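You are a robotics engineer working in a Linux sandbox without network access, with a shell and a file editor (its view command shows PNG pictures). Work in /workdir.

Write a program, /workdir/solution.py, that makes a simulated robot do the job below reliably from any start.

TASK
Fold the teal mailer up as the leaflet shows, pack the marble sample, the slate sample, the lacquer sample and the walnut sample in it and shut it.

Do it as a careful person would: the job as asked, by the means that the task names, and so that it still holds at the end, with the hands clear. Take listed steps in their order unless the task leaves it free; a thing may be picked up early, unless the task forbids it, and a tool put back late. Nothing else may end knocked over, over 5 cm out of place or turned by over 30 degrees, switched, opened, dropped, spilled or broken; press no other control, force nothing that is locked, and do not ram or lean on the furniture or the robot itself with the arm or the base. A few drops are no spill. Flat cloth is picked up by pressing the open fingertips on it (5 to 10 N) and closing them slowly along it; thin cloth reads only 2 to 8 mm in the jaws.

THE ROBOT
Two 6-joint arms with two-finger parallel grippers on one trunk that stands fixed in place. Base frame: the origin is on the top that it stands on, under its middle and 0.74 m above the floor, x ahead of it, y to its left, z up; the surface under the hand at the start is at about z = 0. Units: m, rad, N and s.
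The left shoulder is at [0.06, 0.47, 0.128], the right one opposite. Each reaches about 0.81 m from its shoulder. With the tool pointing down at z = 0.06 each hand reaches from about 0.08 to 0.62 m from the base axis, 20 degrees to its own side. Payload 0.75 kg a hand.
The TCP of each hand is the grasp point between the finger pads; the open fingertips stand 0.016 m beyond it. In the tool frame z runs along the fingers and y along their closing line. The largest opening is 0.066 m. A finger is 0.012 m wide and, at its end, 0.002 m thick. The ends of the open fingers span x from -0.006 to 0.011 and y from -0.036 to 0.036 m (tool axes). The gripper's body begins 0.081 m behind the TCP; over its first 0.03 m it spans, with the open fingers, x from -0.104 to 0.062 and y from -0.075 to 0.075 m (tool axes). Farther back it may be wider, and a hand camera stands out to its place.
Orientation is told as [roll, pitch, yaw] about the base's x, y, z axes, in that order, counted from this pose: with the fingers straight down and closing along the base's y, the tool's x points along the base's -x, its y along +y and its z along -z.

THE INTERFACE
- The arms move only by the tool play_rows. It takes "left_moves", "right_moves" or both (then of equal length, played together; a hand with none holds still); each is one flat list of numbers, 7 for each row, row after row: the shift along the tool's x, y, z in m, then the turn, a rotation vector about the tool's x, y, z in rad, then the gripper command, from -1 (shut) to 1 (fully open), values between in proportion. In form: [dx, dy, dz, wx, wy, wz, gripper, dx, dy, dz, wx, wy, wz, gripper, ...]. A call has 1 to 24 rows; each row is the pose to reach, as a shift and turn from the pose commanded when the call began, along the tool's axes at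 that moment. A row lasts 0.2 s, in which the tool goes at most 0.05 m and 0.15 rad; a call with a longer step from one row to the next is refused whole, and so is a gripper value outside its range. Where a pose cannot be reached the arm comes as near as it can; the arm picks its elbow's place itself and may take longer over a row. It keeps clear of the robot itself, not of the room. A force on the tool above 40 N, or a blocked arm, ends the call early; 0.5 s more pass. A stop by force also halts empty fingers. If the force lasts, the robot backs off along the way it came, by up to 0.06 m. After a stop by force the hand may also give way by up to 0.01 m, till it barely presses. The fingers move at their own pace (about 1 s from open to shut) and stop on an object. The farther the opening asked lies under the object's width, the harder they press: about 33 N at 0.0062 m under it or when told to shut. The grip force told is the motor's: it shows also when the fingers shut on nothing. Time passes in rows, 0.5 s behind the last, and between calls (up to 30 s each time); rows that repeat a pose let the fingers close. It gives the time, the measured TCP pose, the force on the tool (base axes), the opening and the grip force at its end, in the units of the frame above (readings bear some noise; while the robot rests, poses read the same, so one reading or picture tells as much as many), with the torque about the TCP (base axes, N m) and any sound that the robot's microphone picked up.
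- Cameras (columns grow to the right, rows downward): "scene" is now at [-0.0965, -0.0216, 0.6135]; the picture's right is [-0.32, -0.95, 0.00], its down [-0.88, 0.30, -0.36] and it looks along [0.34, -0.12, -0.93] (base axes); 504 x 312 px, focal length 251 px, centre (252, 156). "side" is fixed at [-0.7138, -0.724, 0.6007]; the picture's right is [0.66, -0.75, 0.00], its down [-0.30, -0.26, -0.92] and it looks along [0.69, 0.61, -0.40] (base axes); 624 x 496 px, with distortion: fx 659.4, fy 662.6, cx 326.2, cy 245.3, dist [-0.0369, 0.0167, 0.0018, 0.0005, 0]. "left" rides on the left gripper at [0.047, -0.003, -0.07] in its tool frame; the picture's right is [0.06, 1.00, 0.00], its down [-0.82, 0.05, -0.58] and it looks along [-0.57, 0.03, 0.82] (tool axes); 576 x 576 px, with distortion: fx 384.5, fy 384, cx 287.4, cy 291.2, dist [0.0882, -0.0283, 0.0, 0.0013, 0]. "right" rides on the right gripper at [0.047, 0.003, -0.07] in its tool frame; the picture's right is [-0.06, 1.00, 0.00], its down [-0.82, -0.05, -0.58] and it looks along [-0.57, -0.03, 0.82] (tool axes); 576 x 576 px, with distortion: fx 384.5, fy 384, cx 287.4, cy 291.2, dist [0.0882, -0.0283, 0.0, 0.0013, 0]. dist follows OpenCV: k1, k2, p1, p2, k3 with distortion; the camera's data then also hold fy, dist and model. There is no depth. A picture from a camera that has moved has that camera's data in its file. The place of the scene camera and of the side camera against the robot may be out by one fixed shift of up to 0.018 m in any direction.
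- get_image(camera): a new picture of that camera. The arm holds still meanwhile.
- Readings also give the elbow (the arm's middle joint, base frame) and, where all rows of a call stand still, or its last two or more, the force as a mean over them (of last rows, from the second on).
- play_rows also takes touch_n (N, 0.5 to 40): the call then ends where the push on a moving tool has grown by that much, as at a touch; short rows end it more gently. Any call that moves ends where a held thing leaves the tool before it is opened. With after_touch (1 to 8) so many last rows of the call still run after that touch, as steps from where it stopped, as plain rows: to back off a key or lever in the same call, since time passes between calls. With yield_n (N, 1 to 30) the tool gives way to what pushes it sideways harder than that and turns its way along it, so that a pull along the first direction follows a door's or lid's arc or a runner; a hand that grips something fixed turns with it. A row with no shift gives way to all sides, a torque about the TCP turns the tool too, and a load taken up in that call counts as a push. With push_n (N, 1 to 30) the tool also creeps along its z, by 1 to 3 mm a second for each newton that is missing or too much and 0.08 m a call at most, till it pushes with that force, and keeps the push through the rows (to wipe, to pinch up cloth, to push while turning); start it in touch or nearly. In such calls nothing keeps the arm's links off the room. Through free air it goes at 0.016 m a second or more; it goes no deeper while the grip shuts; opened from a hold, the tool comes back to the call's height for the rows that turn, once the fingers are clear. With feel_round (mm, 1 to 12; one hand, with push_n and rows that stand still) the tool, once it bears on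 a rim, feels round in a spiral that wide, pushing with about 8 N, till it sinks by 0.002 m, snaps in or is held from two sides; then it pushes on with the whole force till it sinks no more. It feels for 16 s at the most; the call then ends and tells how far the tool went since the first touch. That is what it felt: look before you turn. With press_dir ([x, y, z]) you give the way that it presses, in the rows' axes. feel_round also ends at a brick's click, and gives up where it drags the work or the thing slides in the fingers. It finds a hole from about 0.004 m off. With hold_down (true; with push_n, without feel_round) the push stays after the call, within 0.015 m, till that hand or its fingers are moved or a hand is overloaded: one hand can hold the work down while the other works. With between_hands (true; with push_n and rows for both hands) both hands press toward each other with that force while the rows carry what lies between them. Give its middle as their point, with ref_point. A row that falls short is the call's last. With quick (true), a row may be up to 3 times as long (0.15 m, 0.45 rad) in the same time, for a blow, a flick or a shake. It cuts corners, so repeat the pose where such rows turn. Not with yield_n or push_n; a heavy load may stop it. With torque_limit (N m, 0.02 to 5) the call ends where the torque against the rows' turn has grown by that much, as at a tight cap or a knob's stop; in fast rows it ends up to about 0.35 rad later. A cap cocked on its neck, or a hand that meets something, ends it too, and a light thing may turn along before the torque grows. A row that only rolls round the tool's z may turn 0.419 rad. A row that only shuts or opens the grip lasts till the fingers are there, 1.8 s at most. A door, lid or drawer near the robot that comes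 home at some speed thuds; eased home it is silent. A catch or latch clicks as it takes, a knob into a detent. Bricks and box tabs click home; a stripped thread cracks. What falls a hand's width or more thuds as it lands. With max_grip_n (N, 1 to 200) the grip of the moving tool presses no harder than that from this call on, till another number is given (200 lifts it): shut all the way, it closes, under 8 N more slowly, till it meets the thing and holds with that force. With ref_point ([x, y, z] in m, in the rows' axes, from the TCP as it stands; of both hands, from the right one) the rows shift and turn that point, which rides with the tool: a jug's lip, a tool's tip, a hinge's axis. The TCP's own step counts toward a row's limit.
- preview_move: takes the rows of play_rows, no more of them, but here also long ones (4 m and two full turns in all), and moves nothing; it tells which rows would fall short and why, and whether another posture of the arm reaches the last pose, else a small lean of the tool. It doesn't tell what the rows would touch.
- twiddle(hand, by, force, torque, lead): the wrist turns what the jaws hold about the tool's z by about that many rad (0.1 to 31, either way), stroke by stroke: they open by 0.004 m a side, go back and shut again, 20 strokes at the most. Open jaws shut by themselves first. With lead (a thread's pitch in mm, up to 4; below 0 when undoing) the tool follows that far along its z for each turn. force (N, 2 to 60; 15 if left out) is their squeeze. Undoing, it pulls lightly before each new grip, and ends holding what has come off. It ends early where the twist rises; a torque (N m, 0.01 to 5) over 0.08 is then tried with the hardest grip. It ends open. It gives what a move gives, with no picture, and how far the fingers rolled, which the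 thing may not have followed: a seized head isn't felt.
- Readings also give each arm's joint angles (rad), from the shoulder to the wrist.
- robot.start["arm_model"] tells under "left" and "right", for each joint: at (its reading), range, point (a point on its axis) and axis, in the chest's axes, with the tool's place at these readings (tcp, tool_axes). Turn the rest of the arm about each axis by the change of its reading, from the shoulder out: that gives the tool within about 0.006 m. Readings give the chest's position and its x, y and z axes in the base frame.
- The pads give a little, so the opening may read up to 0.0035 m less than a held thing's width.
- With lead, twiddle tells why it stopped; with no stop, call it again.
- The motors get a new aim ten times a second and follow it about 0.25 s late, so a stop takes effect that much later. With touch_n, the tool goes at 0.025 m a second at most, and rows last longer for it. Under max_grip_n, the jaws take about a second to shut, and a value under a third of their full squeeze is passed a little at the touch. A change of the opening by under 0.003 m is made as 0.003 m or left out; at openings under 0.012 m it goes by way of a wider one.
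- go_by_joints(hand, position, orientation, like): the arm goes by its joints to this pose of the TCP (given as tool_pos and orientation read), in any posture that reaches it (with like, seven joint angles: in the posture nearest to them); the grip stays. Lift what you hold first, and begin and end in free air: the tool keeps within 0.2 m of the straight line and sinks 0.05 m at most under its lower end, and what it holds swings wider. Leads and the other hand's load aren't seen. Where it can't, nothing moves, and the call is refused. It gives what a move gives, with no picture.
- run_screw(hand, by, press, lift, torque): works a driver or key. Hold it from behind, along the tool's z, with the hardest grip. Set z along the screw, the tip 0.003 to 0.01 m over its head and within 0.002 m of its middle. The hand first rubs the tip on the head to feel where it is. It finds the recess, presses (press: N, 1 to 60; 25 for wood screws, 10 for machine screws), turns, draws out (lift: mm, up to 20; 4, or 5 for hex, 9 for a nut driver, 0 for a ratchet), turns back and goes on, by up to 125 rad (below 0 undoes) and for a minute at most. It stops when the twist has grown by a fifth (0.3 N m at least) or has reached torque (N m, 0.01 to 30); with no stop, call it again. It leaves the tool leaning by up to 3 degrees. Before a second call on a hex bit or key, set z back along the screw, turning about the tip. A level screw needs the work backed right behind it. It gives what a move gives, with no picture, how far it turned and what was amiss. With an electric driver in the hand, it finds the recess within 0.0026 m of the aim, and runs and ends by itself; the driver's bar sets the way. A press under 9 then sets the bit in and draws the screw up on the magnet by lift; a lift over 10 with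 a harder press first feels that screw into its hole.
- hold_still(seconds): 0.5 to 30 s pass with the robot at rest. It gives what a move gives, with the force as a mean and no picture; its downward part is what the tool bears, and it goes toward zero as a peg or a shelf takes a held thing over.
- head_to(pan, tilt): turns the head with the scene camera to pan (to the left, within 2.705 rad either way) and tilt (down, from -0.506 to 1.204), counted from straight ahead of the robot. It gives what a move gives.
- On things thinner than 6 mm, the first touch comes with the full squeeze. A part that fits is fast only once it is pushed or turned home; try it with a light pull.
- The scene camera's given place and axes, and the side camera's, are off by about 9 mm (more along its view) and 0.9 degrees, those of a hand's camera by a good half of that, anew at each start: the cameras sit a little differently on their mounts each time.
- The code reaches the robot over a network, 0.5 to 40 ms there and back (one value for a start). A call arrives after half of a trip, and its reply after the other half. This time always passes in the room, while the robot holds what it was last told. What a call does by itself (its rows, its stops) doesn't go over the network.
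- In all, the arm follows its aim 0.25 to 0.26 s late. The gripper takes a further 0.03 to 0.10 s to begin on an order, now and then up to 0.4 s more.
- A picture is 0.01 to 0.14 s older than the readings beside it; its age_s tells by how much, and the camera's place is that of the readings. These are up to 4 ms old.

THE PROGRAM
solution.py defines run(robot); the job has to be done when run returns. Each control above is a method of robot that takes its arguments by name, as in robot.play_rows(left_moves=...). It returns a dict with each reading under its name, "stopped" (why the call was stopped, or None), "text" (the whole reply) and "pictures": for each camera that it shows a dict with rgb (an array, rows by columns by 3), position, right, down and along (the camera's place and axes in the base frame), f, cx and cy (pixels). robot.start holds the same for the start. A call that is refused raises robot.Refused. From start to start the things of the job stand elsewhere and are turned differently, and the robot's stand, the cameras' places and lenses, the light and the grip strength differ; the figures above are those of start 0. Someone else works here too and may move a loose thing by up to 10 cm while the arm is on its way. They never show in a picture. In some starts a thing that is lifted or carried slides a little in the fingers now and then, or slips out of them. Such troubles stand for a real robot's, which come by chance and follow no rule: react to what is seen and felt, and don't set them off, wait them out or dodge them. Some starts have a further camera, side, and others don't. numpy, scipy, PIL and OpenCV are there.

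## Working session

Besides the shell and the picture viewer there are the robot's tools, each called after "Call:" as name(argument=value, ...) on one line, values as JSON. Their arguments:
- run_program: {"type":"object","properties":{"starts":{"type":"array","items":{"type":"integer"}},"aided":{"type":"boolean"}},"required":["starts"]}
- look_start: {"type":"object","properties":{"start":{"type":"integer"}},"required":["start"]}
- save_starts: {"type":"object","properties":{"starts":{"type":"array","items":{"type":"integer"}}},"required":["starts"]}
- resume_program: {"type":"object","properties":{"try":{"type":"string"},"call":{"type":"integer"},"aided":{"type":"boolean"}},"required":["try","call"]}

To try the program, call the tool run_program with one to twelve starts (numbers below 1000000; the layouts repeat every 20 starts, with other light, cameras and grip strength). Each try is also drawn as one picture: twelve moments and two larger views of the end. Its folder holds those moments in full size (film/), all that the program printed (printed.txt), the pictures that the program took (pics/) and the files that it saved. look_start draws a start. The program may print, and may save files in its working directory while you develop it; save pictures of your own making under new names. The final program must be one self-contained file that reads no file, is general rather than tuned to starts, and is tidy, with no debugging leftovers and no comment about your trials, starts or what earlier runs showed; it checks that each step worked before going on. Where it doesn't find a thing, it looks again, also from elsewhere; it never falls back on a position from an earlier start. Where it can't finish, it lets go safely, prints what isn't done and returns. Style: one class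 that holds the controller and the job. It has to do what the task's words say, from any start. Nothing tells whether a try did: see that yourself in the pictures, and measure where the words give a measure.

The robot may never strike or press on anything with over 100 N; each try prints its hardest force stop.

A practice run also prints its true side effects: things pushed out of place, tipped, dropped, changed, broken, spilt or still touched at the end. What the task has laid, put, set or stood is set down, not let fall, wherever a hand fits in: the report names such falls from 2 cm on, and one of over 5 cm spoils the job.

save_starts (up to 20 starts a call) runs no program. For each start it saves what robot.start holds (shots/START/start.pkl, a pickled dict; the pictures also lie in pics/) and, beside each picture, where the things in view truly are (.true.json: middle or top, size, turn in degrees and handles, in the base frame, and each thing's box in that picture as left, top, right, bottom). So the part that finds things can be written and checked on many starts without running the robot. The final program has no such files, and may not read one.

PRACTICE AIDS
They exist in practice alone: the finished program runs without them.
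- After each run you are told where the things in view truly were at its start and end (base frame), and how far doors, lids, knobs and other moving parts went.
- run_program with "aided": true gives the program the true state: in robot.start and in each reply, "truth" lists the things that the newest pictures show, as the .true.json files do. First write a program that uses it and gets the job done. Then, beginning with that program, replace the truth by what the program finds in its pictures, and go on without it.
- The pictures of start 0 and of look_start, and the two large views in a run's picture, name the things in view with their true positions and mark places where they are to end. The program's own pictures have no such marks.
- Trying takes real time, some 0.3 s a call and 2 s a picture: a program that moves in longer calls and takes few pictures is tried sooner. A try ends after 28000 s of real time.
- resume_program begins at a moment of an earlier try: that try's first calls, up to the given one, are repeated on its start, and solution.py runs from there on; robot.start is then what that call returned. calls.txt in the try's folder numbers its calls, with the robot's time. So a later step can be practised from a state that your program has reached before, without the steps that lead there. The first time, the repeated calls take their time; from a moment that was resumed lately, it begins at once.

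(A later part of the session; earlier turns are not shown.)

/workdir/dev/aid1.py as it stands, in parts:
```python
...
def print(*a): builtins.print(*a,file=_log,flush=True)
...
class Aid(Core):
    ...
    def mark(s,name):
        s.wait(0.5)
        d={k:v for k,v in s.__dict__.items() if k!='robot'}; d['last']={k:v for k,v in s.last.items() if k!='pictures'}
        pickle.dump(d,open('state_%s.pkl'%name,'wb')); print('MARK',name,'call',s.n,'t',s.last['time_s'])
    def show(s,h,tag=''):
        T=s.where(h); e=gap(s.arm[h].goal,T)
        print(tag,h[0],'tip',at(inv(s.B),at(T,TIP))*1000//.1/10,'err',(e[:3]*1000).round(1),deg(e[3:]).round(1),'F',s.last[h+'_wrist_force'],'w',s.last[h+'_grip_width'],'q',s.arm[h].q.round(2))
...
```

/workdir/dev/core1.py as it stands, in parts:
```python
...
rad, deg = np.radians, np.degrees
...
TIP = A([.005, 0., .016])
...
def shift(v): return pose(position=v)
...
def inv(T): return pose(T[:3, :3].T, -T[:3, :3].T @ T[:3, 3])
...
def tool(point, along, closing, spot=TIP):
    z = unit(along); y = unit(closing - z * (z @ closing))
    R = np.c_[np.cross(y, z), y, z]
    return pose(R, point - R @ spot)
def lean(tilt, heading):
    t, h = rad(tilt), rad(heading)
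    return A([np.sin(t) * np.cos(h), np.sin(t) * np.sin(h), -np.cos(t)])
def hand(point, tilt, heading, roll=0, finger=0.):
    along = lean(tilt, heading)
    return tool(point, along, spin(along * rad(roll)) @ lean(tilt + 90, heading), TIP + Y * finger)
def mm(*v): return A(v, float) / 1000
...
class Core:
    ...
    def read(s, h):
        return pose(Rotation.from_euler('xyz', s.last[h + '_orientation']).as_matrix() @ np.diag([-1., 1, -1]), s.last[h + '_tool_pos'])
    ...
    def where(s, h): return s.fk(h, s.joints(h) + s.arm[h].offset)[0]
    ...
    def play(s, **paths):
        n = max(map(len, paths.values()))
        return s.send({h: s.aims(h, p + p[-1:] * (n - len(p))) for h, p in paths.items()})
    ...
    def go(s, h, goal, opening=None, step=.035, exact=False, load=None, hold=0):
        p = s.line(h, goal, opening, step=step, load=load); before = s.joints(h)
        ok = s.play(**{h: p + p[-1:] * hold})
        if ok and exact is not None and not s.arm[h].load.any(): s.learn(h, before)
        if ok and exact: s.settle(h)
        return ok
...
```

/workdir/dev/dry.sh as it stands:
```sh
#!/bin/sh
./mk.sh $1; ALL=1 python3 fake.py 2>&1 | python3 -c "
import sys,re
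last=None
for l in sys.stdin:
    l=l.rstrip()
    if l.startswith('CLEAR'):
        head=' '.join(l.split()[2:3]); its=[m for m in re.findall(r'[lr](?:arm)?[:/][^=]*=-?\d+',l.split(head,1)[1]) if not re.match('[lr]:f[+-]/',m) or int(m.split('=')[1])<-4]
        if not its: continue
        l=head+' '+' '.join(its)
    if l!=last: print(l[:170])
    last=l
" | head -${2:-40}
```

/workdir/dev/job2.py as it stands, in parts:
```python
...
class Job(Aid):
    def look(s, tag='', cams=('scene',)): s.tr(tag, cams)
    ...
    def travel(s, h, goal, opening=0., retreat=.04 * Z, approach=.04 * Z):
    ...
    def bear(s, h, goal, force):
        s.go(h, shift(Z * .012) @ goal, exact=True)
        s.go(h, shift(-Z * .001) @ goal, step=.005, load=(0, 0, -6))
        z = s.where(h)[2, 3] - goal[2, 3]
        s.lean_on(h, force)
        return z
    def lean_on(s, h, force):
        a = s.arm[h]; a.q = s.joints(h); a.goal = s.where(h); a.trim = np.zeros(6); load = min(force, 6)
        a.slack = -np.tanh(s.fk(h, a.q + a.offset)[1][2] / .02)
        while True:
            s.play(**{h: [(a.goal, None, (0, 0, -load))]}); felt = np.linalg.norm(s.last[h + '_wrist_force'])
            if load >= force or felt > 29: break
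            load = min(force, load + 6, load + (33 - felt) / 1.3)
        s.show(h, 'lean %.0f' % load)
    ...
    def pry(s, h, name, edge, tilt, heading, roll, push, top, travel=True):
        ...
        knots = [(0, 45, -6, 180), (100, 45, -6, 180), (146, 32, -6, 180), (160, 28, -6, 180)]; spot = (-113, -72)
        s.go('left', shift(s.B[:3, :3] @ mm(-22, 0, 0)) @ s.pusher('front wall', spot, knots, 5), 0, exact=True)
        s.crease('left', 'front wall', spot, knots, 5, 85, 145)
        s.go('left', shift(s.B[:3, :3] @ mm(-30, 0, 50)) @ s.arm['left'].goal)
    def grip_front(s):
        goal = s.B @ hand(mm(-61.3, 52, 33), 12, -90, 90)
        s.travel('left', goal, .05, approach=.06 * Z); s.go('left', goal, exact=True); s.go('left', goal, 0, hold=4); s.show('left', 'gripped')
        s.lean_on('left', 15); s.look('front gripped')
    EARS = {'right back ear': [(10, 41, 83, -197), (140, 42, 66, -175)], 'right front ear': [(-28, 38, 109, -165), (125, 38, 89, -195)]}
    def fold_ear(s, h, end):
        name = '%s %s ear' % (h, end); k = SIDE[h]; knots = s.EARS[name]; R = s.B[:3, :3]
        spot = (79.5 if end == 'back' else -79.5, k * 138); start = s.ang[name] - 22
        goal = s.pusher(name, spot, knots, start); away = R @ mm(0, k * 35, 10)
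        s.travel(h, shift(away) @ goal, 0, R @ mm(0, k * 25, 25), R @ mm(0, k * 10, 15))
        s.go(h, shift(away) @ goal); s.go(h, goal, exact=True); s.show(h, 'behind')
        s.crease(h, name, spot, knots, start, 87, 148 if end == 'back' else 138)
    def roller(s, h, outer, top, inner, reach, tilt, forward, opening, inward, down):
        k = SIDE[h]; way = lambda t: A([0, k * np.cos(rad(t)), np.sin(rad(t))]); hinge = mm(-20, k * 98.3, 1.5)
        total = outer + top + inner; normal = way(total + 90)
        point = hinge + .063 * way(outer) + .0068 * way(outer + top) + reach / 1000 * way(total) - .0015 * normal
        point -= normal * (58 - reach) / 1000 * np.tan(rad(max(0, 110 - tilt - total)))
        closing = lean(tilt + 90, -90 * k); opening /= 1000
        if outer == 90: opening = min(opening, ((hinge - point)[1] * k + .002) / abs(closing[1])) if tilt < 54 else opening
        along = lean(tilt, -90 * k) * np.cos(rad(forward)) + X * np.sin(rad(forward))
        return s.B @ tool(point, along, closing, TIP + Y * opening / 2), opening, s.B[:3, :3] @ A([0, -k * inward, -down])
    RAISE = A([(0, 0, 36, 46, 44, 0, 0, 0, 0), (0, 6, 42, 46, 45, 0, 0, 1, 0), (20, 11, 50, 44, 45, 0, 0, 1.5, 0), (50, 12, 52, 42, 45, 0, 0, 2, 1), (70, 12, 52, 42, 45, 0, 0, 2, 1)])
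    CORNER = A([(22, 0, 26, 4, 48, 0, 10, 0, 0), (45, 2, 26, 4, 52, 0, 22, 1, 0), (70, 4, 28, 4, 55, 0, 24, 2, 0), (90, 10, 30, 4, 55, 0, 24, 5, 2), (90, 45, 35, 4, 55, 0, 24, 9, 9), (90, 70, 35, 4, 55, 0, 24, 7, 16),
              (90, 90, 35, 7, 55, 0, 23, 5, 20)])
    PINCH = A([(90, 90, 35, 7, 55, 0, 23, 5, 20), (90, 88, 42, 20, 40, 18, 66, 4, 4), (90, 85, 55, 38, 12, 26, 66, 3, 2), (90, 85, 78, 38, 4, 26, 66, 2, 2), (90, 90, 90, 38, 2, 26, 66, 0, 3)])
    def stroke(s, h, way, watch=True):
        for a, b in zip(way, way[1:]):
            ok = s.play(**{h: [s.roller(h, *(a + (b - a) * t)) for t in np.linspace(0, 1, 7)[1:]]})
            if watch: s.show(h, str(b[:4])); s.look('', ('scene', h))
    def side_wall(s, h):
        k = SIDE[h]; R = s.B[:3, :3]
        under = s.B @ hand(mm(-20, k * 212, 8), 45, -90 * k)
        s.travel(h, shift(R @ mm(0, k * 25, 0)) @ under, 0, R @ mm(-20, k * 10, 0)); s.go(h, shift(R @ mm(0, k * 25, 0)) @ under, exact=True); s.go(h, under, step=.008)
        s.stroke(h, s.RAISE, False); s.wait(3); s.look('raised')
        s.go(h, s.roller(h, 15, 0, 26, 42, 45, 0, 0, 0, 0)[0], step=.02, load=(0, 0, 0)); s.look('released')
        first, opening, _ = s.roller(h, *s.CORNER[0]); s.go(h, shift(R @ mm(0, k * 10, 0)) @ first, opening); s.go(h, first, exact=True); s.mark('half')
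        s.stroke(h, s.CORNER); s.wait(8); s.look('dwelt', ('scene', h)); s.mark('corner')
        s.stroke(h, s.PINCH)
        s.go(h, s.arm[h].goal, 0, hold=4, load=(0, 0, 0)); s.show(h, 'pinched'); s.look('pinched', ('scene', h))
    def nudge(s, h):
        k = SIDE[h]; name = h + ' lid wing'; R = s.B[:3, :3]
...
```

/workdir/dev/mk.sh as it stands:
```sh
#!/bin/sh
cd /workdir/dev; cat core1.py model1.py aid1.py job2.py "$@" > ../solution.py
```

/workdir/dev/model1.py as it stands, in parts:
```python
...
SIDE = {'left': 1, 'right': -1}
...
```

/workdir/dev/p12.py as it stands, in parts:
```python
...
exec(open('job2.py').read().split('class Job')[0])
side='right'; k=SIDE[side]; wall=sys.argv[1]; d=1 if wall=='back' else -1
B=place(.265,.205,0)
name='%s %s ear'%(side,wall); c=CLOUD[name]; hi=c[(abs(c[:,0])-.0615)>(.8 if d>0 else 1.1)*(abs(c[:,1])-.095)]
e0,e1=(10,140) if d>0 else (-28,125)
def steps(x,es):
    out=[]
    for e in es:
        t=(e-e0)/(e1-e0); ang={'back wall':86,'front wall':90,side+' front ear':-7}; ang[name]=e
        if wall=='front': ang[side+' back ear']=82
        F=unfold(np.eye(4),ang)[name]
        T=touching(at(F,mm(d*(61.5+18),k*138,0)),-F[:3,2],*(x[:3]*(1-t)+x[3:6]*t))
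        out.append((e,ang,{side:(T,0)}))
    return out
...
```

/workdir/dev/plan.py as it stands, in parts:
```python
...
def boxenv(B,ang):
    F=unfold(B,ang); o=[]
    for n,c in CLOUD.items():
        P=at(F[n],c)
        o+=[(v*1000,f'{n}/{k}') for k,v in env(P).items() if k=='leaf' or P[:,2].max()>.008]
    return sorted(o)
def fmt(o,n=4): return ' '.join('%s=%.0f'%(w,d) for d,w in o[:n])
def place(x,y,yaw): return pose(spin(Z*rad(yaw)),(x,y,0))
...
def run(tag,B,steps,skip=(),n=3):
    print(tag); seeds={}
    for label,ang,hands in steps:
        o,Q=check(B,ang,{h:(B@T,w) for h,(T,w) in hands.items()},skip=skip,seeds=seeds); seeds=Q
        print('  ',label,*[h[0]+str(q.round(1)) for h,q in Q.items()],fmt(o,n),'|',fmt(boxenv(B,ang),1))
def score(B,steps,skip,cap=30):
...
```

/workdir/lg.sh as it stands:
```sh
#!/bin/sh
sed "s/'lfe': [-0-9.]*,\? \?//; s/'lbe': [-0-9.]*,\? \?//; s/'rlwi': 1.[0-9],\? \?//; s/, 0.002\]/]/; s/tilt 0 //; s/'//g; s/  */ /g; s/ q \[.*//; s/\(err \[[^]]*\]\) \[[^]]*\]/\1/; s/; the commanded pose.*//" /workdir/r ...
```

View /workdir/start0/pics/000_side.png

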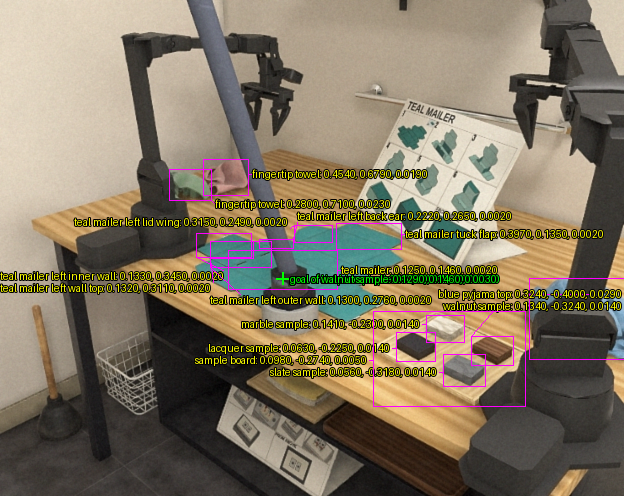

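View /workdir/runs/050_start0/film.png

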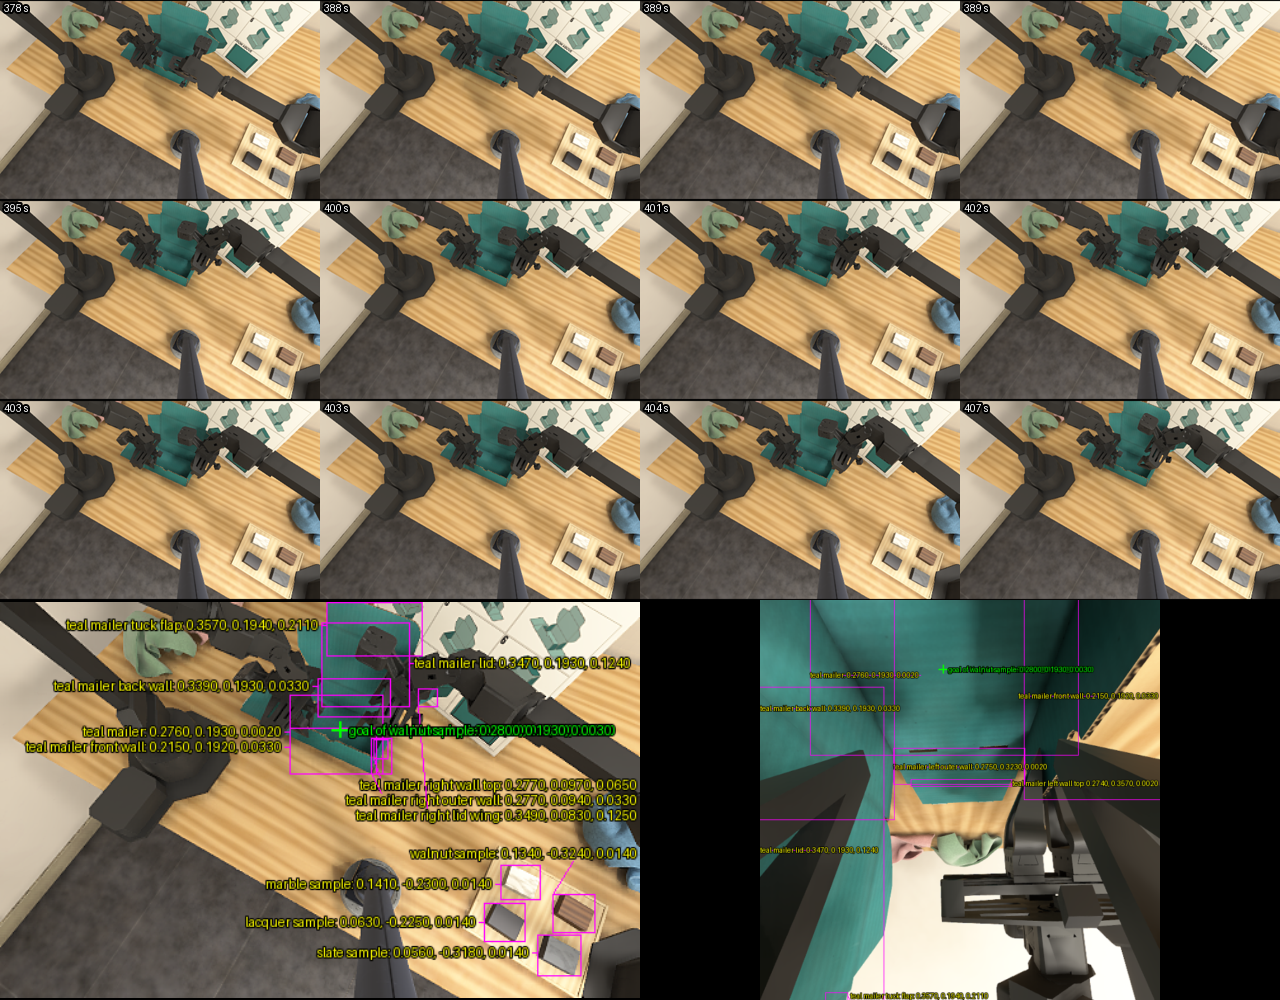

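View /workdir/pics/lay.png

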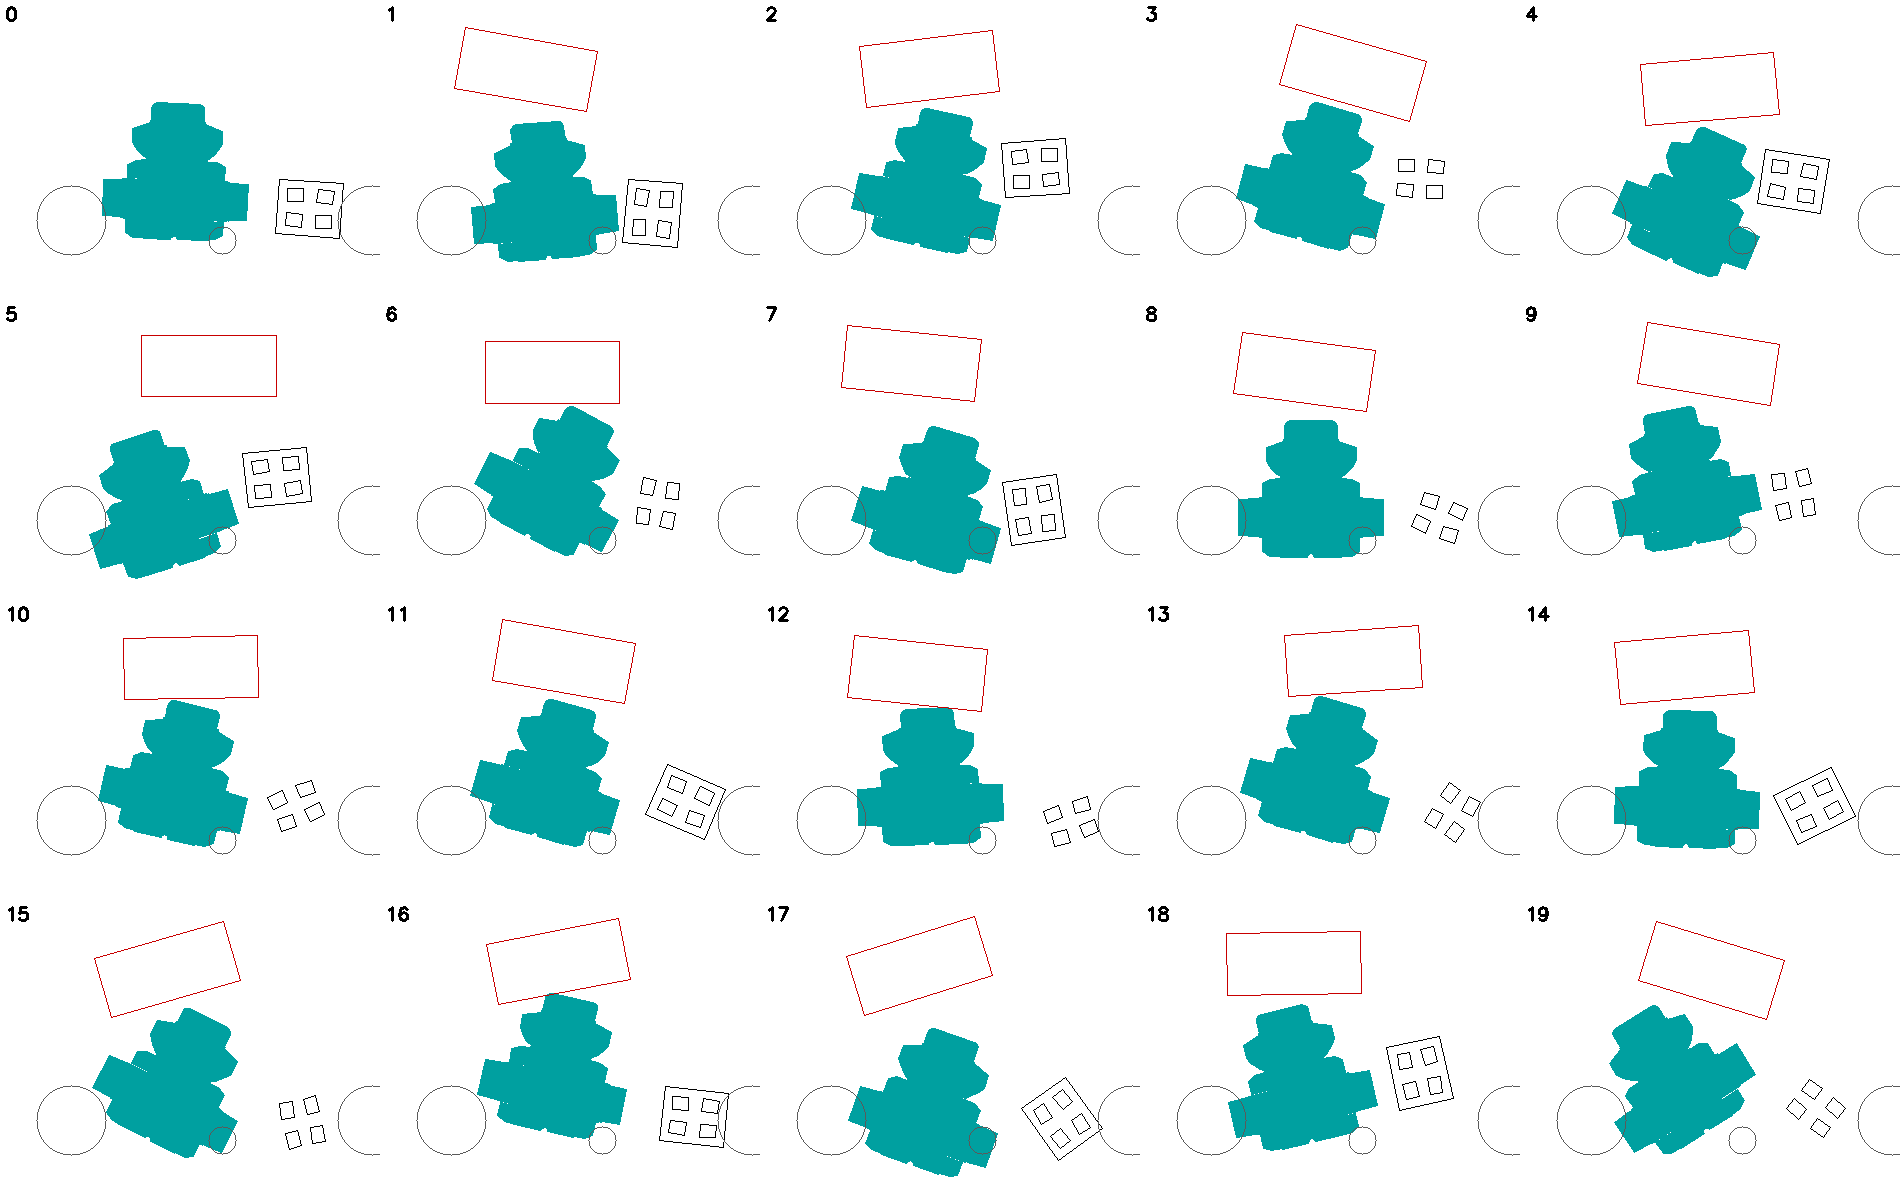

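```bash
cd /workdir/dev; cat > p16.py <<'E'
from plan import *
import sys
src=open('job2.py').read(); Aid=object; exec(src)
J=Job.__new__(Job); J.B=np.eye(4)
base={'back wall':88,'front wall':90,'right front ear':90,'right back ear':90,'right outer wall':90,'right wall top':80,'right inner wall':99,'left front ear':88,'left back ear':88}
def holder(t=8,f=24,u=-10):
    return tool(mm(u,-95,36),lean(t,90)*np.cos(rad(f))+X*np.sin(rad(f)),lean(t+90,90)),.008
def steps(ph):
    out=[('pry',base,{'left':(hand(mm(-25,226,0),49,ph,0,-.034),.066),'right':holder()}),
         ('scoop',{**base,'left inner wall':25},{'left':(hand(mm(-20,237,8),45,-90),0),'right':holder()})]
    for row in [*J.RAISE[[0,2,4]],*J.CORNER[[0,2,4,6]],*J.PINCH[[1,2,4]]]:
        T,w,_=J.roller('left',*row)
        out.append((str(row[:3]),{**base,'left outer wall':row[0],'left wall top':row[1],'left inner wall':row[2]},{'left':(T,w),'right':holder()}))
    return out
skip=[('left','left '+n) for n in('inner wall','outer wall','wall top','front ear','back ear')]+[('right','right '+n) for n in('inner wall','outer wall','wall top','front ear','back ear')]
if __name__=='__main__':
  for x,y,yaw in [(.27,.09,0),(.27,.09,-8),(.25,.09,-10),(.25,.09,-15),(.24,.09,-20),(.26,.11,-10),(.26,.07,-10)]:
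    B=place(x,y,yaw); print(x,y,yaw,score(B,steps(-90),skip),fmt(boxenv(B,base),2))
  run('x',place(.255,.09,-10),steps(-90),skip,4)
E
python3 p16.py
```

```text
0.27 0.09 0 (np.float64(3.7072325628046827), (np.float64(-14.476575023354316), 'l/base1@scoop')) left outer wall/leaf=55 right outer wall/leaf=55
0.27 0.09 -8 (np.float64(3.0713935609327407), (np.float64(-7.22241950667141), 'l:f+/front wall@[90 90 90]')) left inner wall/leaf=32 left outer wall/leaf=34
0.25 0.09 -10 (np.float64(3.0881315954057467), (np.float64(-7.22241950667141), 'l:f+/front wall@[90 90 90]')) left inner wall/leaf=43 left outer wall/leaf=48
0.25 0.09 -15 (np.float64(8.205002845842598), (np.float64(-304.39853503816744), 'l:ik@[90 90 90]')) left inner wall/leaf=26 left outer wall/leaf=37
0.24 0.09 -20 (np.float64(8.201105096029497), (np.float64(-282.7773822500539), 'l:ik@[90 90 90]')) left inner wall/leaf=19 left wall top/leaf=34
0.26 0.11 -10 (np.float64(8.211324724858374), (np.float64(-320.974407600563), 'l:ik@[90 90 90]')) left inner wall/leaf=34 left outer wall/leaf=39
0.26 0.07 -10 (np.float64(3.0649239723386534), (np.float64(-7.22241950667141), 'l:f+/front wall@[90 90 90]')) left inner wall/leaf=34 left outer wall/leaf=39
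x
   pry l[0.1 0.1 2.5 1.1 1.  2.2] r[ 1.4  0.5  1.5 -0.5  1.   1.8] l:f-/table=5 r:d405/tuck flap=5 r:d405/lid=10 r:d405/right lid wing=13 | left inner wall/leaf=39
   scoop l[-0.   0.1  2.5  1.   1.   2.2] r[ 1.4  0.5  1.5 -0.5  1.   1.8] r:d405/tuck flap=5 r:d405/lid=10 r:d405/right lid wing=13 r:f+/front wall=13 | left outer wall/leaf=44
   [ 0.  0. 36.] l[0.1 0.  2.5 1.  1.  2.3] r[ 1.4  0.5  1.5 -0.5  1.   1.8] r:d405/tuck flap=5 r:d405/lid=10 r:d405/right lid wing=13 r:f+/front wall=13 | left outer wall/leaf=44
   [20. 11. 50.] l[ 0.2 -0.1  2.5  1.   1.   2.6] r[ 1.4  0.5  1.5 -0.5  1.   1.8] r:d405/tuck flap=5 r:d405/lid=10 r:d405/right lid wing=13 r:f+/front wall=13 | left outer wall/leaf=51
   [70. 12. 52.] l[ 0.6 -0.2  2.4  1.   0.9  2.9] r[ 1.4  0.5  1.5 -0.5  1.   1.8] r:d405/tuck flap=5 r:d405/lid=10 r:d405/right lid wing=13 r:f+/front wall=13 | left outer wall/leaf=54
   [22  0 26] l[0.2 0.1 2.5 1.2 0.9 2.2] r[ 1.4  0.5  1.5 -0.5  1.   1.8] r:d405/tuck flap=5 r:d405/lid=10 r:d405/right lid wing=13 r:f+/front wall=13 | left outer wall/leaf=52
   [70  4 28] l[ 0.3 -0.   2.5  1.3  1.   2.3] r[ 1.4  0.5  1.5 -0.5  1.   1.8] r:d405/tuck flap=5 r:d405/lid=10 r:d405/right lid wing=13 r:f+/front wall=13 | left outer wall/leaf=54
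   [90 45 35] l[0.5 0.  2.5 1.4 0.9 2.4] r[ 1.4  0.5  1.5 -0.5  1.   1.8] r:d405/tuck flap=5 r:d405/lid=10 r:d405/right lid wing=13 r:f+/front wall=13 | left outer wall/leaf=54
   [90 90 35] l[0.5 0.1 2.5 1.4 0.9 2.3] r[ 1.4  0.5  1.5 -0.5  1.   1.8] r:d405/tuck flap=5 r:d405/lid=10 r:d405/right lid wing=13 r:f+/front wall=13 | left outer wall/leaf=54
   [90 88 42] l[ 0.8 -0.1  2.6  1.7  0.3  2.3] r[ 1.4  0.5  1.5 -0.5  1.   1.8] r:d405/tuck flap=5 l:fold=10 r:d405/lid=10 l:f+/front wall=11 | left outer wall/leaf=54
   [90 85 55] l[ 1.2 -0.1  2.4  2.5 -0.5  1.6] r[ 1.4  0.5  1.5 -0.5  1.   1.8] l:f+/front wall=0 r:d405/tuck flap=5 l:f-/front wall=9 r:d405/lid=10 | left outer wall/leaf=54
   [90 90 90] l[ 1.2  0.   2.3  2.5 -0.6  1.6] r[ 1.4  0.5  1.5 -0.5  1.   1.8] l:f+/front wall=-7 r:d405/tuck flap=5 l:f-/front wall=6 r:d405/lid=10 | left outer wall/leaf=54
```

```bash
cd /workdir/dev; sed -e "s/side='right'/side='left'/; s/B=place(.265,.205,0)/B=place(.26,.09,-6)/; s/e0,e1=(10,140) if d>0 else (-28,125)/e0,e1=(-38,145) if d>0 else (-30,135)/; s/'back wall':86/'back wall':88/" p12.py > p17.py; (time python3 p17.py back > /tmp/b.txt) 2>&1 | grep real & python3 p17.py front > /tmp/f.txt; wait; cat /tmp/b.txt /tmp/f.txt
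```

```text
real	0m29.515s
left back ear (np.float64(1.89), [50.0, -67.0, -13.0, 45.0, -65.0, 1.0], 4, 'shaft@8')
left back ear (np.float64(2.25), [43.0, -56.0, 64.0, 42.0, -64.0, 50.0], -1, 'l:d405/left front ear@145.0')
left back ear (np.float64(2.44), [56.0, -55.0, -120.0, 51.0, -54.0, -101.0], 0, 'l:d405/left lid wing@145.0')
left back ear (np.float64(2.14), [46.0, -52.0, 143.0, 46.0, -60.0, 178.0], 4, 'shaft@8')
left front ear (np.float64(1.69), [21.0, -89.0, 73.0, 37.0, -94.0, 63.0], 5, 'shaft@-30')
left front ear (np.float64(1.83), [29.0, -99.0, -32.0, 36.0, -93.0, -34.0], 4, 'l:f+/left back ear@94.0')
left front ear (np.float64(1.68), [38.0, -111.0, -99.0, 46.0, -86.0, -96.0], 4, 'shaft@-30')
left front ear (np.float64(1.74), [34.0, -110.0, 157.0, 39.0, -81.0, 158.0], 3, 'l:f-/left back ear@94.0')
```

```bash
cd /workdir/dev; python3 - <<'E'
s=open('job2.py').read()
s=s.replace("""'right front ear': [(-28, 38, 109, -165), (125, 38, 89, -195)]}""","""'right front ear': [(-28, 38, 109, -165), (125, 38, 89, -195)],
            'left back ear': [(-38, 50, -67, -13), (145, 45, -65, 1)], 'left front ear': [(-30, 29, -99, -32), (135, 36, -93, -34)]}""")
s=s.replace("hinge = mm(-20, k * 98.3, 1.5)","hinge = mm(-10 - 10 * (tilt - 2) / 53 if k < 0 else -10, k * 98.3, 1.5); forward *= k < 0")
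s=s.replace("""(90, 88, 42, 20, 40, 18, 66, 4, 4), (90, 85, 55, 38, 12, 26, 66, 3, 2), (90, 85, 78, 38, 4, 26, 66, 2, 2), (90, 90, 90, 38, 2, 26, 66, 0, 3)])""",
"""(90, 88, 42, 20, 40, 18, 66, 4, 4), (90, 85, 55, 34, 12, 24, 66, 3, 2), (90, 85, 78, 34, 4, 24, 66, 2, 1), (90, 90, 90, 33, 2, 24, 66, 0, 0)])""")
s=s.replace("""        s.go(h, s.arm[h].goal, 0, hold=4, load=(0, 0, 0)); s.show(h, 'pinched'); s.look('pinched', ('scene', h))
""","""        G = s.arm[h].goal
        s.play(**{h: [(shift(Z * .005 * t) @ G, 0, Z * 4 * t) for t in (0, 0, 0, 0, .3, .6, 1, 1, 1)]}); s.show(h, 'pinched'); s.look('pinched', ('scene', h))
        s.go(h, G, load=(0, 0, 0)); s.go(h, G, .04, hold=2); s.go(h, G @ shift(-Z * .06)); s.look('let go', ('scene', h)); s.mark('rolled')
        s.latch(h)
    def latch(s, h):
        k = SIDE[h]; goal = s.B @ hand(mm(-10, k * 95, 66), 18, -90 * k, -90 if k < 0 else 0)
        s.go(h, shift(Z * .03) @ goal, 0); s.bear(h, goal, 15); s.look('latched', ('scene', h))
        s.go(h, shift(Z * .03) @ goal, load=(0, 0, 0))
    def grip_side(s):
        goal = s.B @ hand(mm(-5, -95, 36), 12, 90, 180)
        s.travel('right', goal, .04, approach=.06 * Z); s.go('right', goal, exact=True); s.go('right', goal, 0, hold=4); s.show('right', 'gripped')
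    def carry(s, h, target):
        G = inv(s.B) @ s.where(h); s.go(h, target @ G, step=.015, load=(0, 0, -1), exact=True); s.look('carried'); s.lean_on(h, 12)
""")
s=s.replace("under = s.B @ hand(mm(-20, k * 212, 8), 45, -90 * k)","under = s.B @ hand(mm(-15 + 5 * k, k * 212, 8), 45, -90 * k)")
open('job2.py','w').write(s)
E
cat > exp51.py <<'E'
def run(robot):
    s=Job(robot,('050_start0','pushed')); s.look('start'); h='left'; a=s.arm[h]
    s.grip_side()
    s.go(h,s.where(h),.04,hold=2,load=(0,0,0)); s.go(h,shift(Z*.07)@a.goal)
    s.carry('right',place(.26,.09,-6)); s.mark('moved')
    s.fold_ear(h,'back'); s.fold_ear(h,'front'); s.mark('ears')
    s.pry(h,'left inner wall',mm(-10,226,0),49,-90,0,5,64); s.look('side off',('scene',h)); s.mark('pried')
    s.side_wall(h); s.mark('latched')
FAKE={'carried':{'B':(.26,.09,-6)},'side off':{'left inner wall':25},'rest left front ear':{'left front ear':88},'rest left back ear':{'left back ear':88},'raised':{'left outer wall':70,'left wall top':12,'left inner wall':52},'released':{'left outer wall':36,'left wall top':0,'left inner wall':26},'dwelt':{'left outer wall':90,'left wall top':90,'left inner wall':36},'pinched':{'left inner wall':90}}
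E
./dry.sh exp51.py 60; sed -i "s/s\/'lfe': \[-0-9.\]\*,\\\\? \\\\?\/\/; s\/'lbe': \[-0-9.\]\*,\\\\? \\\\?\/\/; //" ../lg.sh; cat ../lg.sh
```

```text
route right cost 0.12 trials 6 rows 12 ends [0.022 0.011]
MARK moved call 363 t 419.7999999999999
route left cost 0.24 trials 17 rows 22 ends [0.03  0.014]
play<crease<fold_ear:434 l:f+/left back ear=-7 l:f-/left back ear=-6 l:rail/left lid wing=4
play<crease<fold_ear:434 l:cube/left lid wing=5
play<crease<fold_ear:434 l:cube/left lid wing=-3
route left cost 0.47 trials 33 rows 36 ends [0.03  0.021]
play<go<fold_ear:433 l:fold=6
play<crease<fold_ear:434 l:f+/left front ear=-8 l:f-/left front ear=-7
play<crease<fold_ear:434 l:f+/left back ear=-5
play<crease<fold_ear:434 l:f-/left front ear=-5
MARK ears call 385 t 485.3999999999998
route left cost 0.34 trials 12 rows 33 ends [0.022 0.018]
MARK pried call 397 t 512.1999999999998
play<go<travel<side_wall:455 l/base1=4
route left cost 0.16 trials 3 rows 7 ends [0.004 0.014]
MARK half call 410 t 531.0
play<stroke<side_wall:459 l:f+/left inner wall=-6
play<stroke<side_wall:459 l:f+/left inner wall=-7 l:f-/left inner wall=-6
play<stroke<side_wall:459 l:f-/left inner wall=-12
play<stroke<side_wall:459 l:f-/left inner wall=-8 l:rail/left inner wall=-3
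play<stroke<side_wall:459 l:rail/left inner wall=-8 l:f-/left inner wall=-6
play<stroke<side_wall:459 l:rail/left inner wall=-12 l:f-/left inner wall=-6
MARK corner call 418 t 549.7000000000003
play<stroke<side_wall:460 l:f-/left wall top=-7 l:f-/left outer wall=-6
   ik miss 0.149
play<stroke<side_wall:460 l:f-/left wall top=-7 l:f-/left outer wall=-7 l:f-/left inner wall=-7 l:f+/left inner wall=-6
   ik miss 0.179
play<stroke<side_wall:460 l:f+/left wall top=-7 l:f-/left outer wall=-7 l:f-/left inner wall=-7 l:f-/left wall top=-7
   ik miss 0.184
play<side_wall:462 l:f+/left outer wall=-9 l:f-/left inner wall=-9 l:f-/left wall top=-8 l:f+/left wall top=-8
   ik miss 0.184
play<go<side_wall:463 l:f-/left wall top=-8 l:f+/left wall top=-7 l:f+/left inner wall=-7 l:f-/left outer wall=-7
   ik miss 0.184
play<go<side_wall:463 l:f-/left outer wall=-6
   ik miss 0.184
play<go<side_wall:463 l:lim5=0
   ik miss 0.184
MARK rolled call 427 t 563.0000000000005
play<go<latch<side_wall:464 l:lim5=0
   ik miss 0.169
play<go<bear<latch<side_wall:464 l:lim5=0
   ik miss 0.125
play<go<bear<latch<side_wall:464 l:lim5=0
   ik miss 0.123
play<lean_on<bear<latch<side_wall:464 l:lim5=0
play<go<latch<side_wall:464 l:lim5=0
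   ik miss 0.13
MARK latched call 435 t 570.2000000000007
 time 570.2000000000007
#!/bin/sh
sed "s/'rlwi': 1.[0-9],\? \?//; s/, 0.002\]/]/; s/tilt 0 //; s/'//g; s/  */ /g; s/ q \[.*//; s/\(err \[[^]]*\]\) \[[^]]*\]/\1/; s/; the commanded pose.*//" /workdir/runs/$1_start${2:-0}/log.txt | grep -v "^route" | cut -c1-150
```

```bash
cd /workdir/dev; python3 - <<'E'
s=open('job2.py').read()
s=s.replace("hinge = mm(-10 - 10 * (tilt - 2) / 53 if k < 0 else -10, k * 98.3, 1.5); forward *= k < 0","hinge = mm(-10 - 10 * (tilt - 2) / 53, k * 98.3, 1.5)")
s=s.replace("tool(point, along, closing, TIP + Y * opening / 2), opening","tool(point, along, -k * closing, TIP - k * Y * opening / 2), opening")
s=s.replace("under = s.B @ hand(mm(-15 + 5 * k, k * 212, 8), 45, -90 * k)","under = s.B @ hand(mm(-20, k * 212, 8), 45, -90 * k, 90 + 90 * k)")
s=s.replace("18, -90 * k, -90 if k < 0 else 0)","18, -90 * k, -90 if k < 0 else 90)")
open('job2.py','w').write(s)
s=open('p16.py').read()
s=s.replace("hand(mm(-25,226,0),49,ph,0,-.034)","hand(mm(-20,226,0),49,ph,180,.034)").replace("45,-90),0)","45,-90,180),0)").replace("return tool(mm(u,-95,36),lean(t,90)*np.cos(rad(f))+X*np.sin(rad(f)),lean(t+90,90)),.008","return hand(mm(-5,-95,36),12,90,180),.008")
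s=s.replace("    return out","    out.append(('latch',{**base,'left outer wall':90,'left wall top':80,'left inner wall':99},{'left':(hand(mm(-10,95,66),18,-90,90),0),'right':holder()}))\n    return out")
open('p16.py','w').write(s)
E
python3 p16.py; sed -i "s/mm(-10,226,0),49,-90,0/mm(-20,226,0),49,-90,180/" exp51.py
```

```text
0.27 0.09 0 (np.float64(7.509317588519885), (np.float64(-94.08066016978505), 'l:ik@latch')) left outer wall/leaf=55 right outer wall/leaf=55
0.27 0.09 -8 (np.float64(3.7267913702943414), (np.float64(-24.312747336037187), 'l:jump@[90 85 55]')) left inner wall/leaf=32 left outer wall/leaf=34
0.25 0.09 -10 (np.float64(3.6794211044824516), (np.float64(-25.926993102644303), 'l:jump@[90 85 55]')) left inner wall/leaf=43 left outer wall/leaf=48
0.25 0.09 -15 (np.float64(4.373408915990504), (np.float64(-28.41422124702518), 'l/leaf@scoop')) left inner wall/leaf=26 left outer wall/leaf=37
0.24 0.09 -20 (np.float64(5.870931820302909), (np.float64(-42.91136047827134), 'l/leaf@scoop')) left inner wall/leaf=19 left wall top/leaf=34
0.26 0.11 -10 (np.float64(3.5789062279252715), (np.float64(-21.482803791175197), 'l:jump@[90 85 55]')) left inner wall/leaf=34 left outer wall/leaf=39
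0.26 0.07 -10 (np.float64(3.6878010396471725), (np.float64(-23.588269094770943), 'l:jump@[90 85 55]')) left inner wall/leaf=34 left outer wall/leaf=39
x
   pry l[ 0.1  0.1  2.5  1.1  1.  -0.9] r[ 1.2  0.4  1.6  0.   0.9 -1.8] l/leaf=0 l:f+/table=5 r:cube/right lid wing=13 r:cube/lid=13 | left inner wall/leaf=39
   scoop l[-0.   0.1  2.5  1.   1.  -0.9] r[ 1.2  0.4  1.6  0.   0.9 -1.8] l/leaf=-8 r:cube/right lid wing=13 r:cube/lid=13 l:f+/table=14 | left outer wall/leaf=44
   [ 0.  0. 36.] l[ 0.1  0.1  2.5  1.   1.  -0.8] r[ 1.2  0.4  1.6  0.   0.9 -1.8] l/leaf=-0 r:cube/right lid wing=13 r:cube/lid=13 l:fold=22 | left outer wall/leaf=44
   [20. 11. 50.] l[ 0.2 -0.1  2.4  1.   1.  -0.6] r[ 1.2  0.4  1.6  0.   0.9 -1.8] r:cube/right lid wing=13 r:cube/lid=13 l/leaf=21 l:fold=26 | left outer wall/leaf=51
   [70. 12. 52.] l[ 0.5 -0.1  2.3  1.   0.9 -0.3] r[ 1.2  0.4  1.6  0.   0.9 -1.8] r:cube/right lid wing=13 r:cube/lid=13 l:d405/left lid wing=27 r:f+/front wall=35 | left outer wall/leaf=54
   [22  0 26] l[ 0.2  0.1  2.5  1.1  1.  -0.9] r[ 1.2  0.4  1.6  0.   0.9 -1.8] l/leaf=1 r:cube/right lid wing=13 r:cube/lid=13 l:f+/table=18 | left outer wall/leaf=52
   [70  4 28] l[ 0.3  0.   2.5  1.3  1.  -0.8] r[ 1.2  0.4  1.6  0.   0.9 -1.8] r:cube/right lid wing=13 r:cube/lid=13 l/leaf=20 l:fold=22 | left outer wall/leaf=54
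   [90 45 35] l[ 0.4  0.   2.5  1.4  0.9 -0.8] r[ 1.2  0.4  1.6  0.   0.9 -1.8] r:cube/right lid wing=13 r:cube/lid=13 l:d405/left lid wing=19 l:fold=24 | left outer wall/leaf=54
   [90 90 35] l[ 0.5  0.1  2.5  1.4  0.9 -0.8] r[ 1.2  0.4  1.6  0.   0.9 -1.8] r:cube/right lid wing=13 r:cube/lid=13 l:d405/left lid wing=15 l/leaf=23 | left outer wall/leaf=54
   [90 88 42] l[ 0.8 -0.1  2.6  1.6  0.3 -0.7] r[ 1.2  0.4  1.6  0.   0.9 -1.8] l:d405/left lid wing=10 l:fold=13 r:cube/right lid wing=13 r:cube/lid=13 | left outer wall/leaf=54
   [90 85 55] l[ 1.1 -0.   2.3 -0.5  0.5  1.3] r[ 1.2  0.4  1.6  0.   0.9 -1.8] l:d405/tuck flap=7 l:f+/front wall=11 l:d405/lid=12 l:f-/front wall=12 | left outer wall/leaf=54
   [90 90 90] l[ 1.1  0.   2.3 -0.5  0.7  1.4] r[ 1.2  0.4  1.6  0.   0.9 -1.8] l:d405/tuck flap=4 l:d405/lid=7 l:d405/left lid wing=10 l:f+/front wall=10 | left outer wall/leaf=54
   latch l[ 0.8 -0.   2.2  0.3  0.9  2. ] r[ 1.2  0.4  1.6  0.   0.9 -1.8] l:rail/left lid wing=-0 r:cube/right lid wing=13 r:cube/lid=13 l:rail/lid=15 | left outer wall/leaf=54
```

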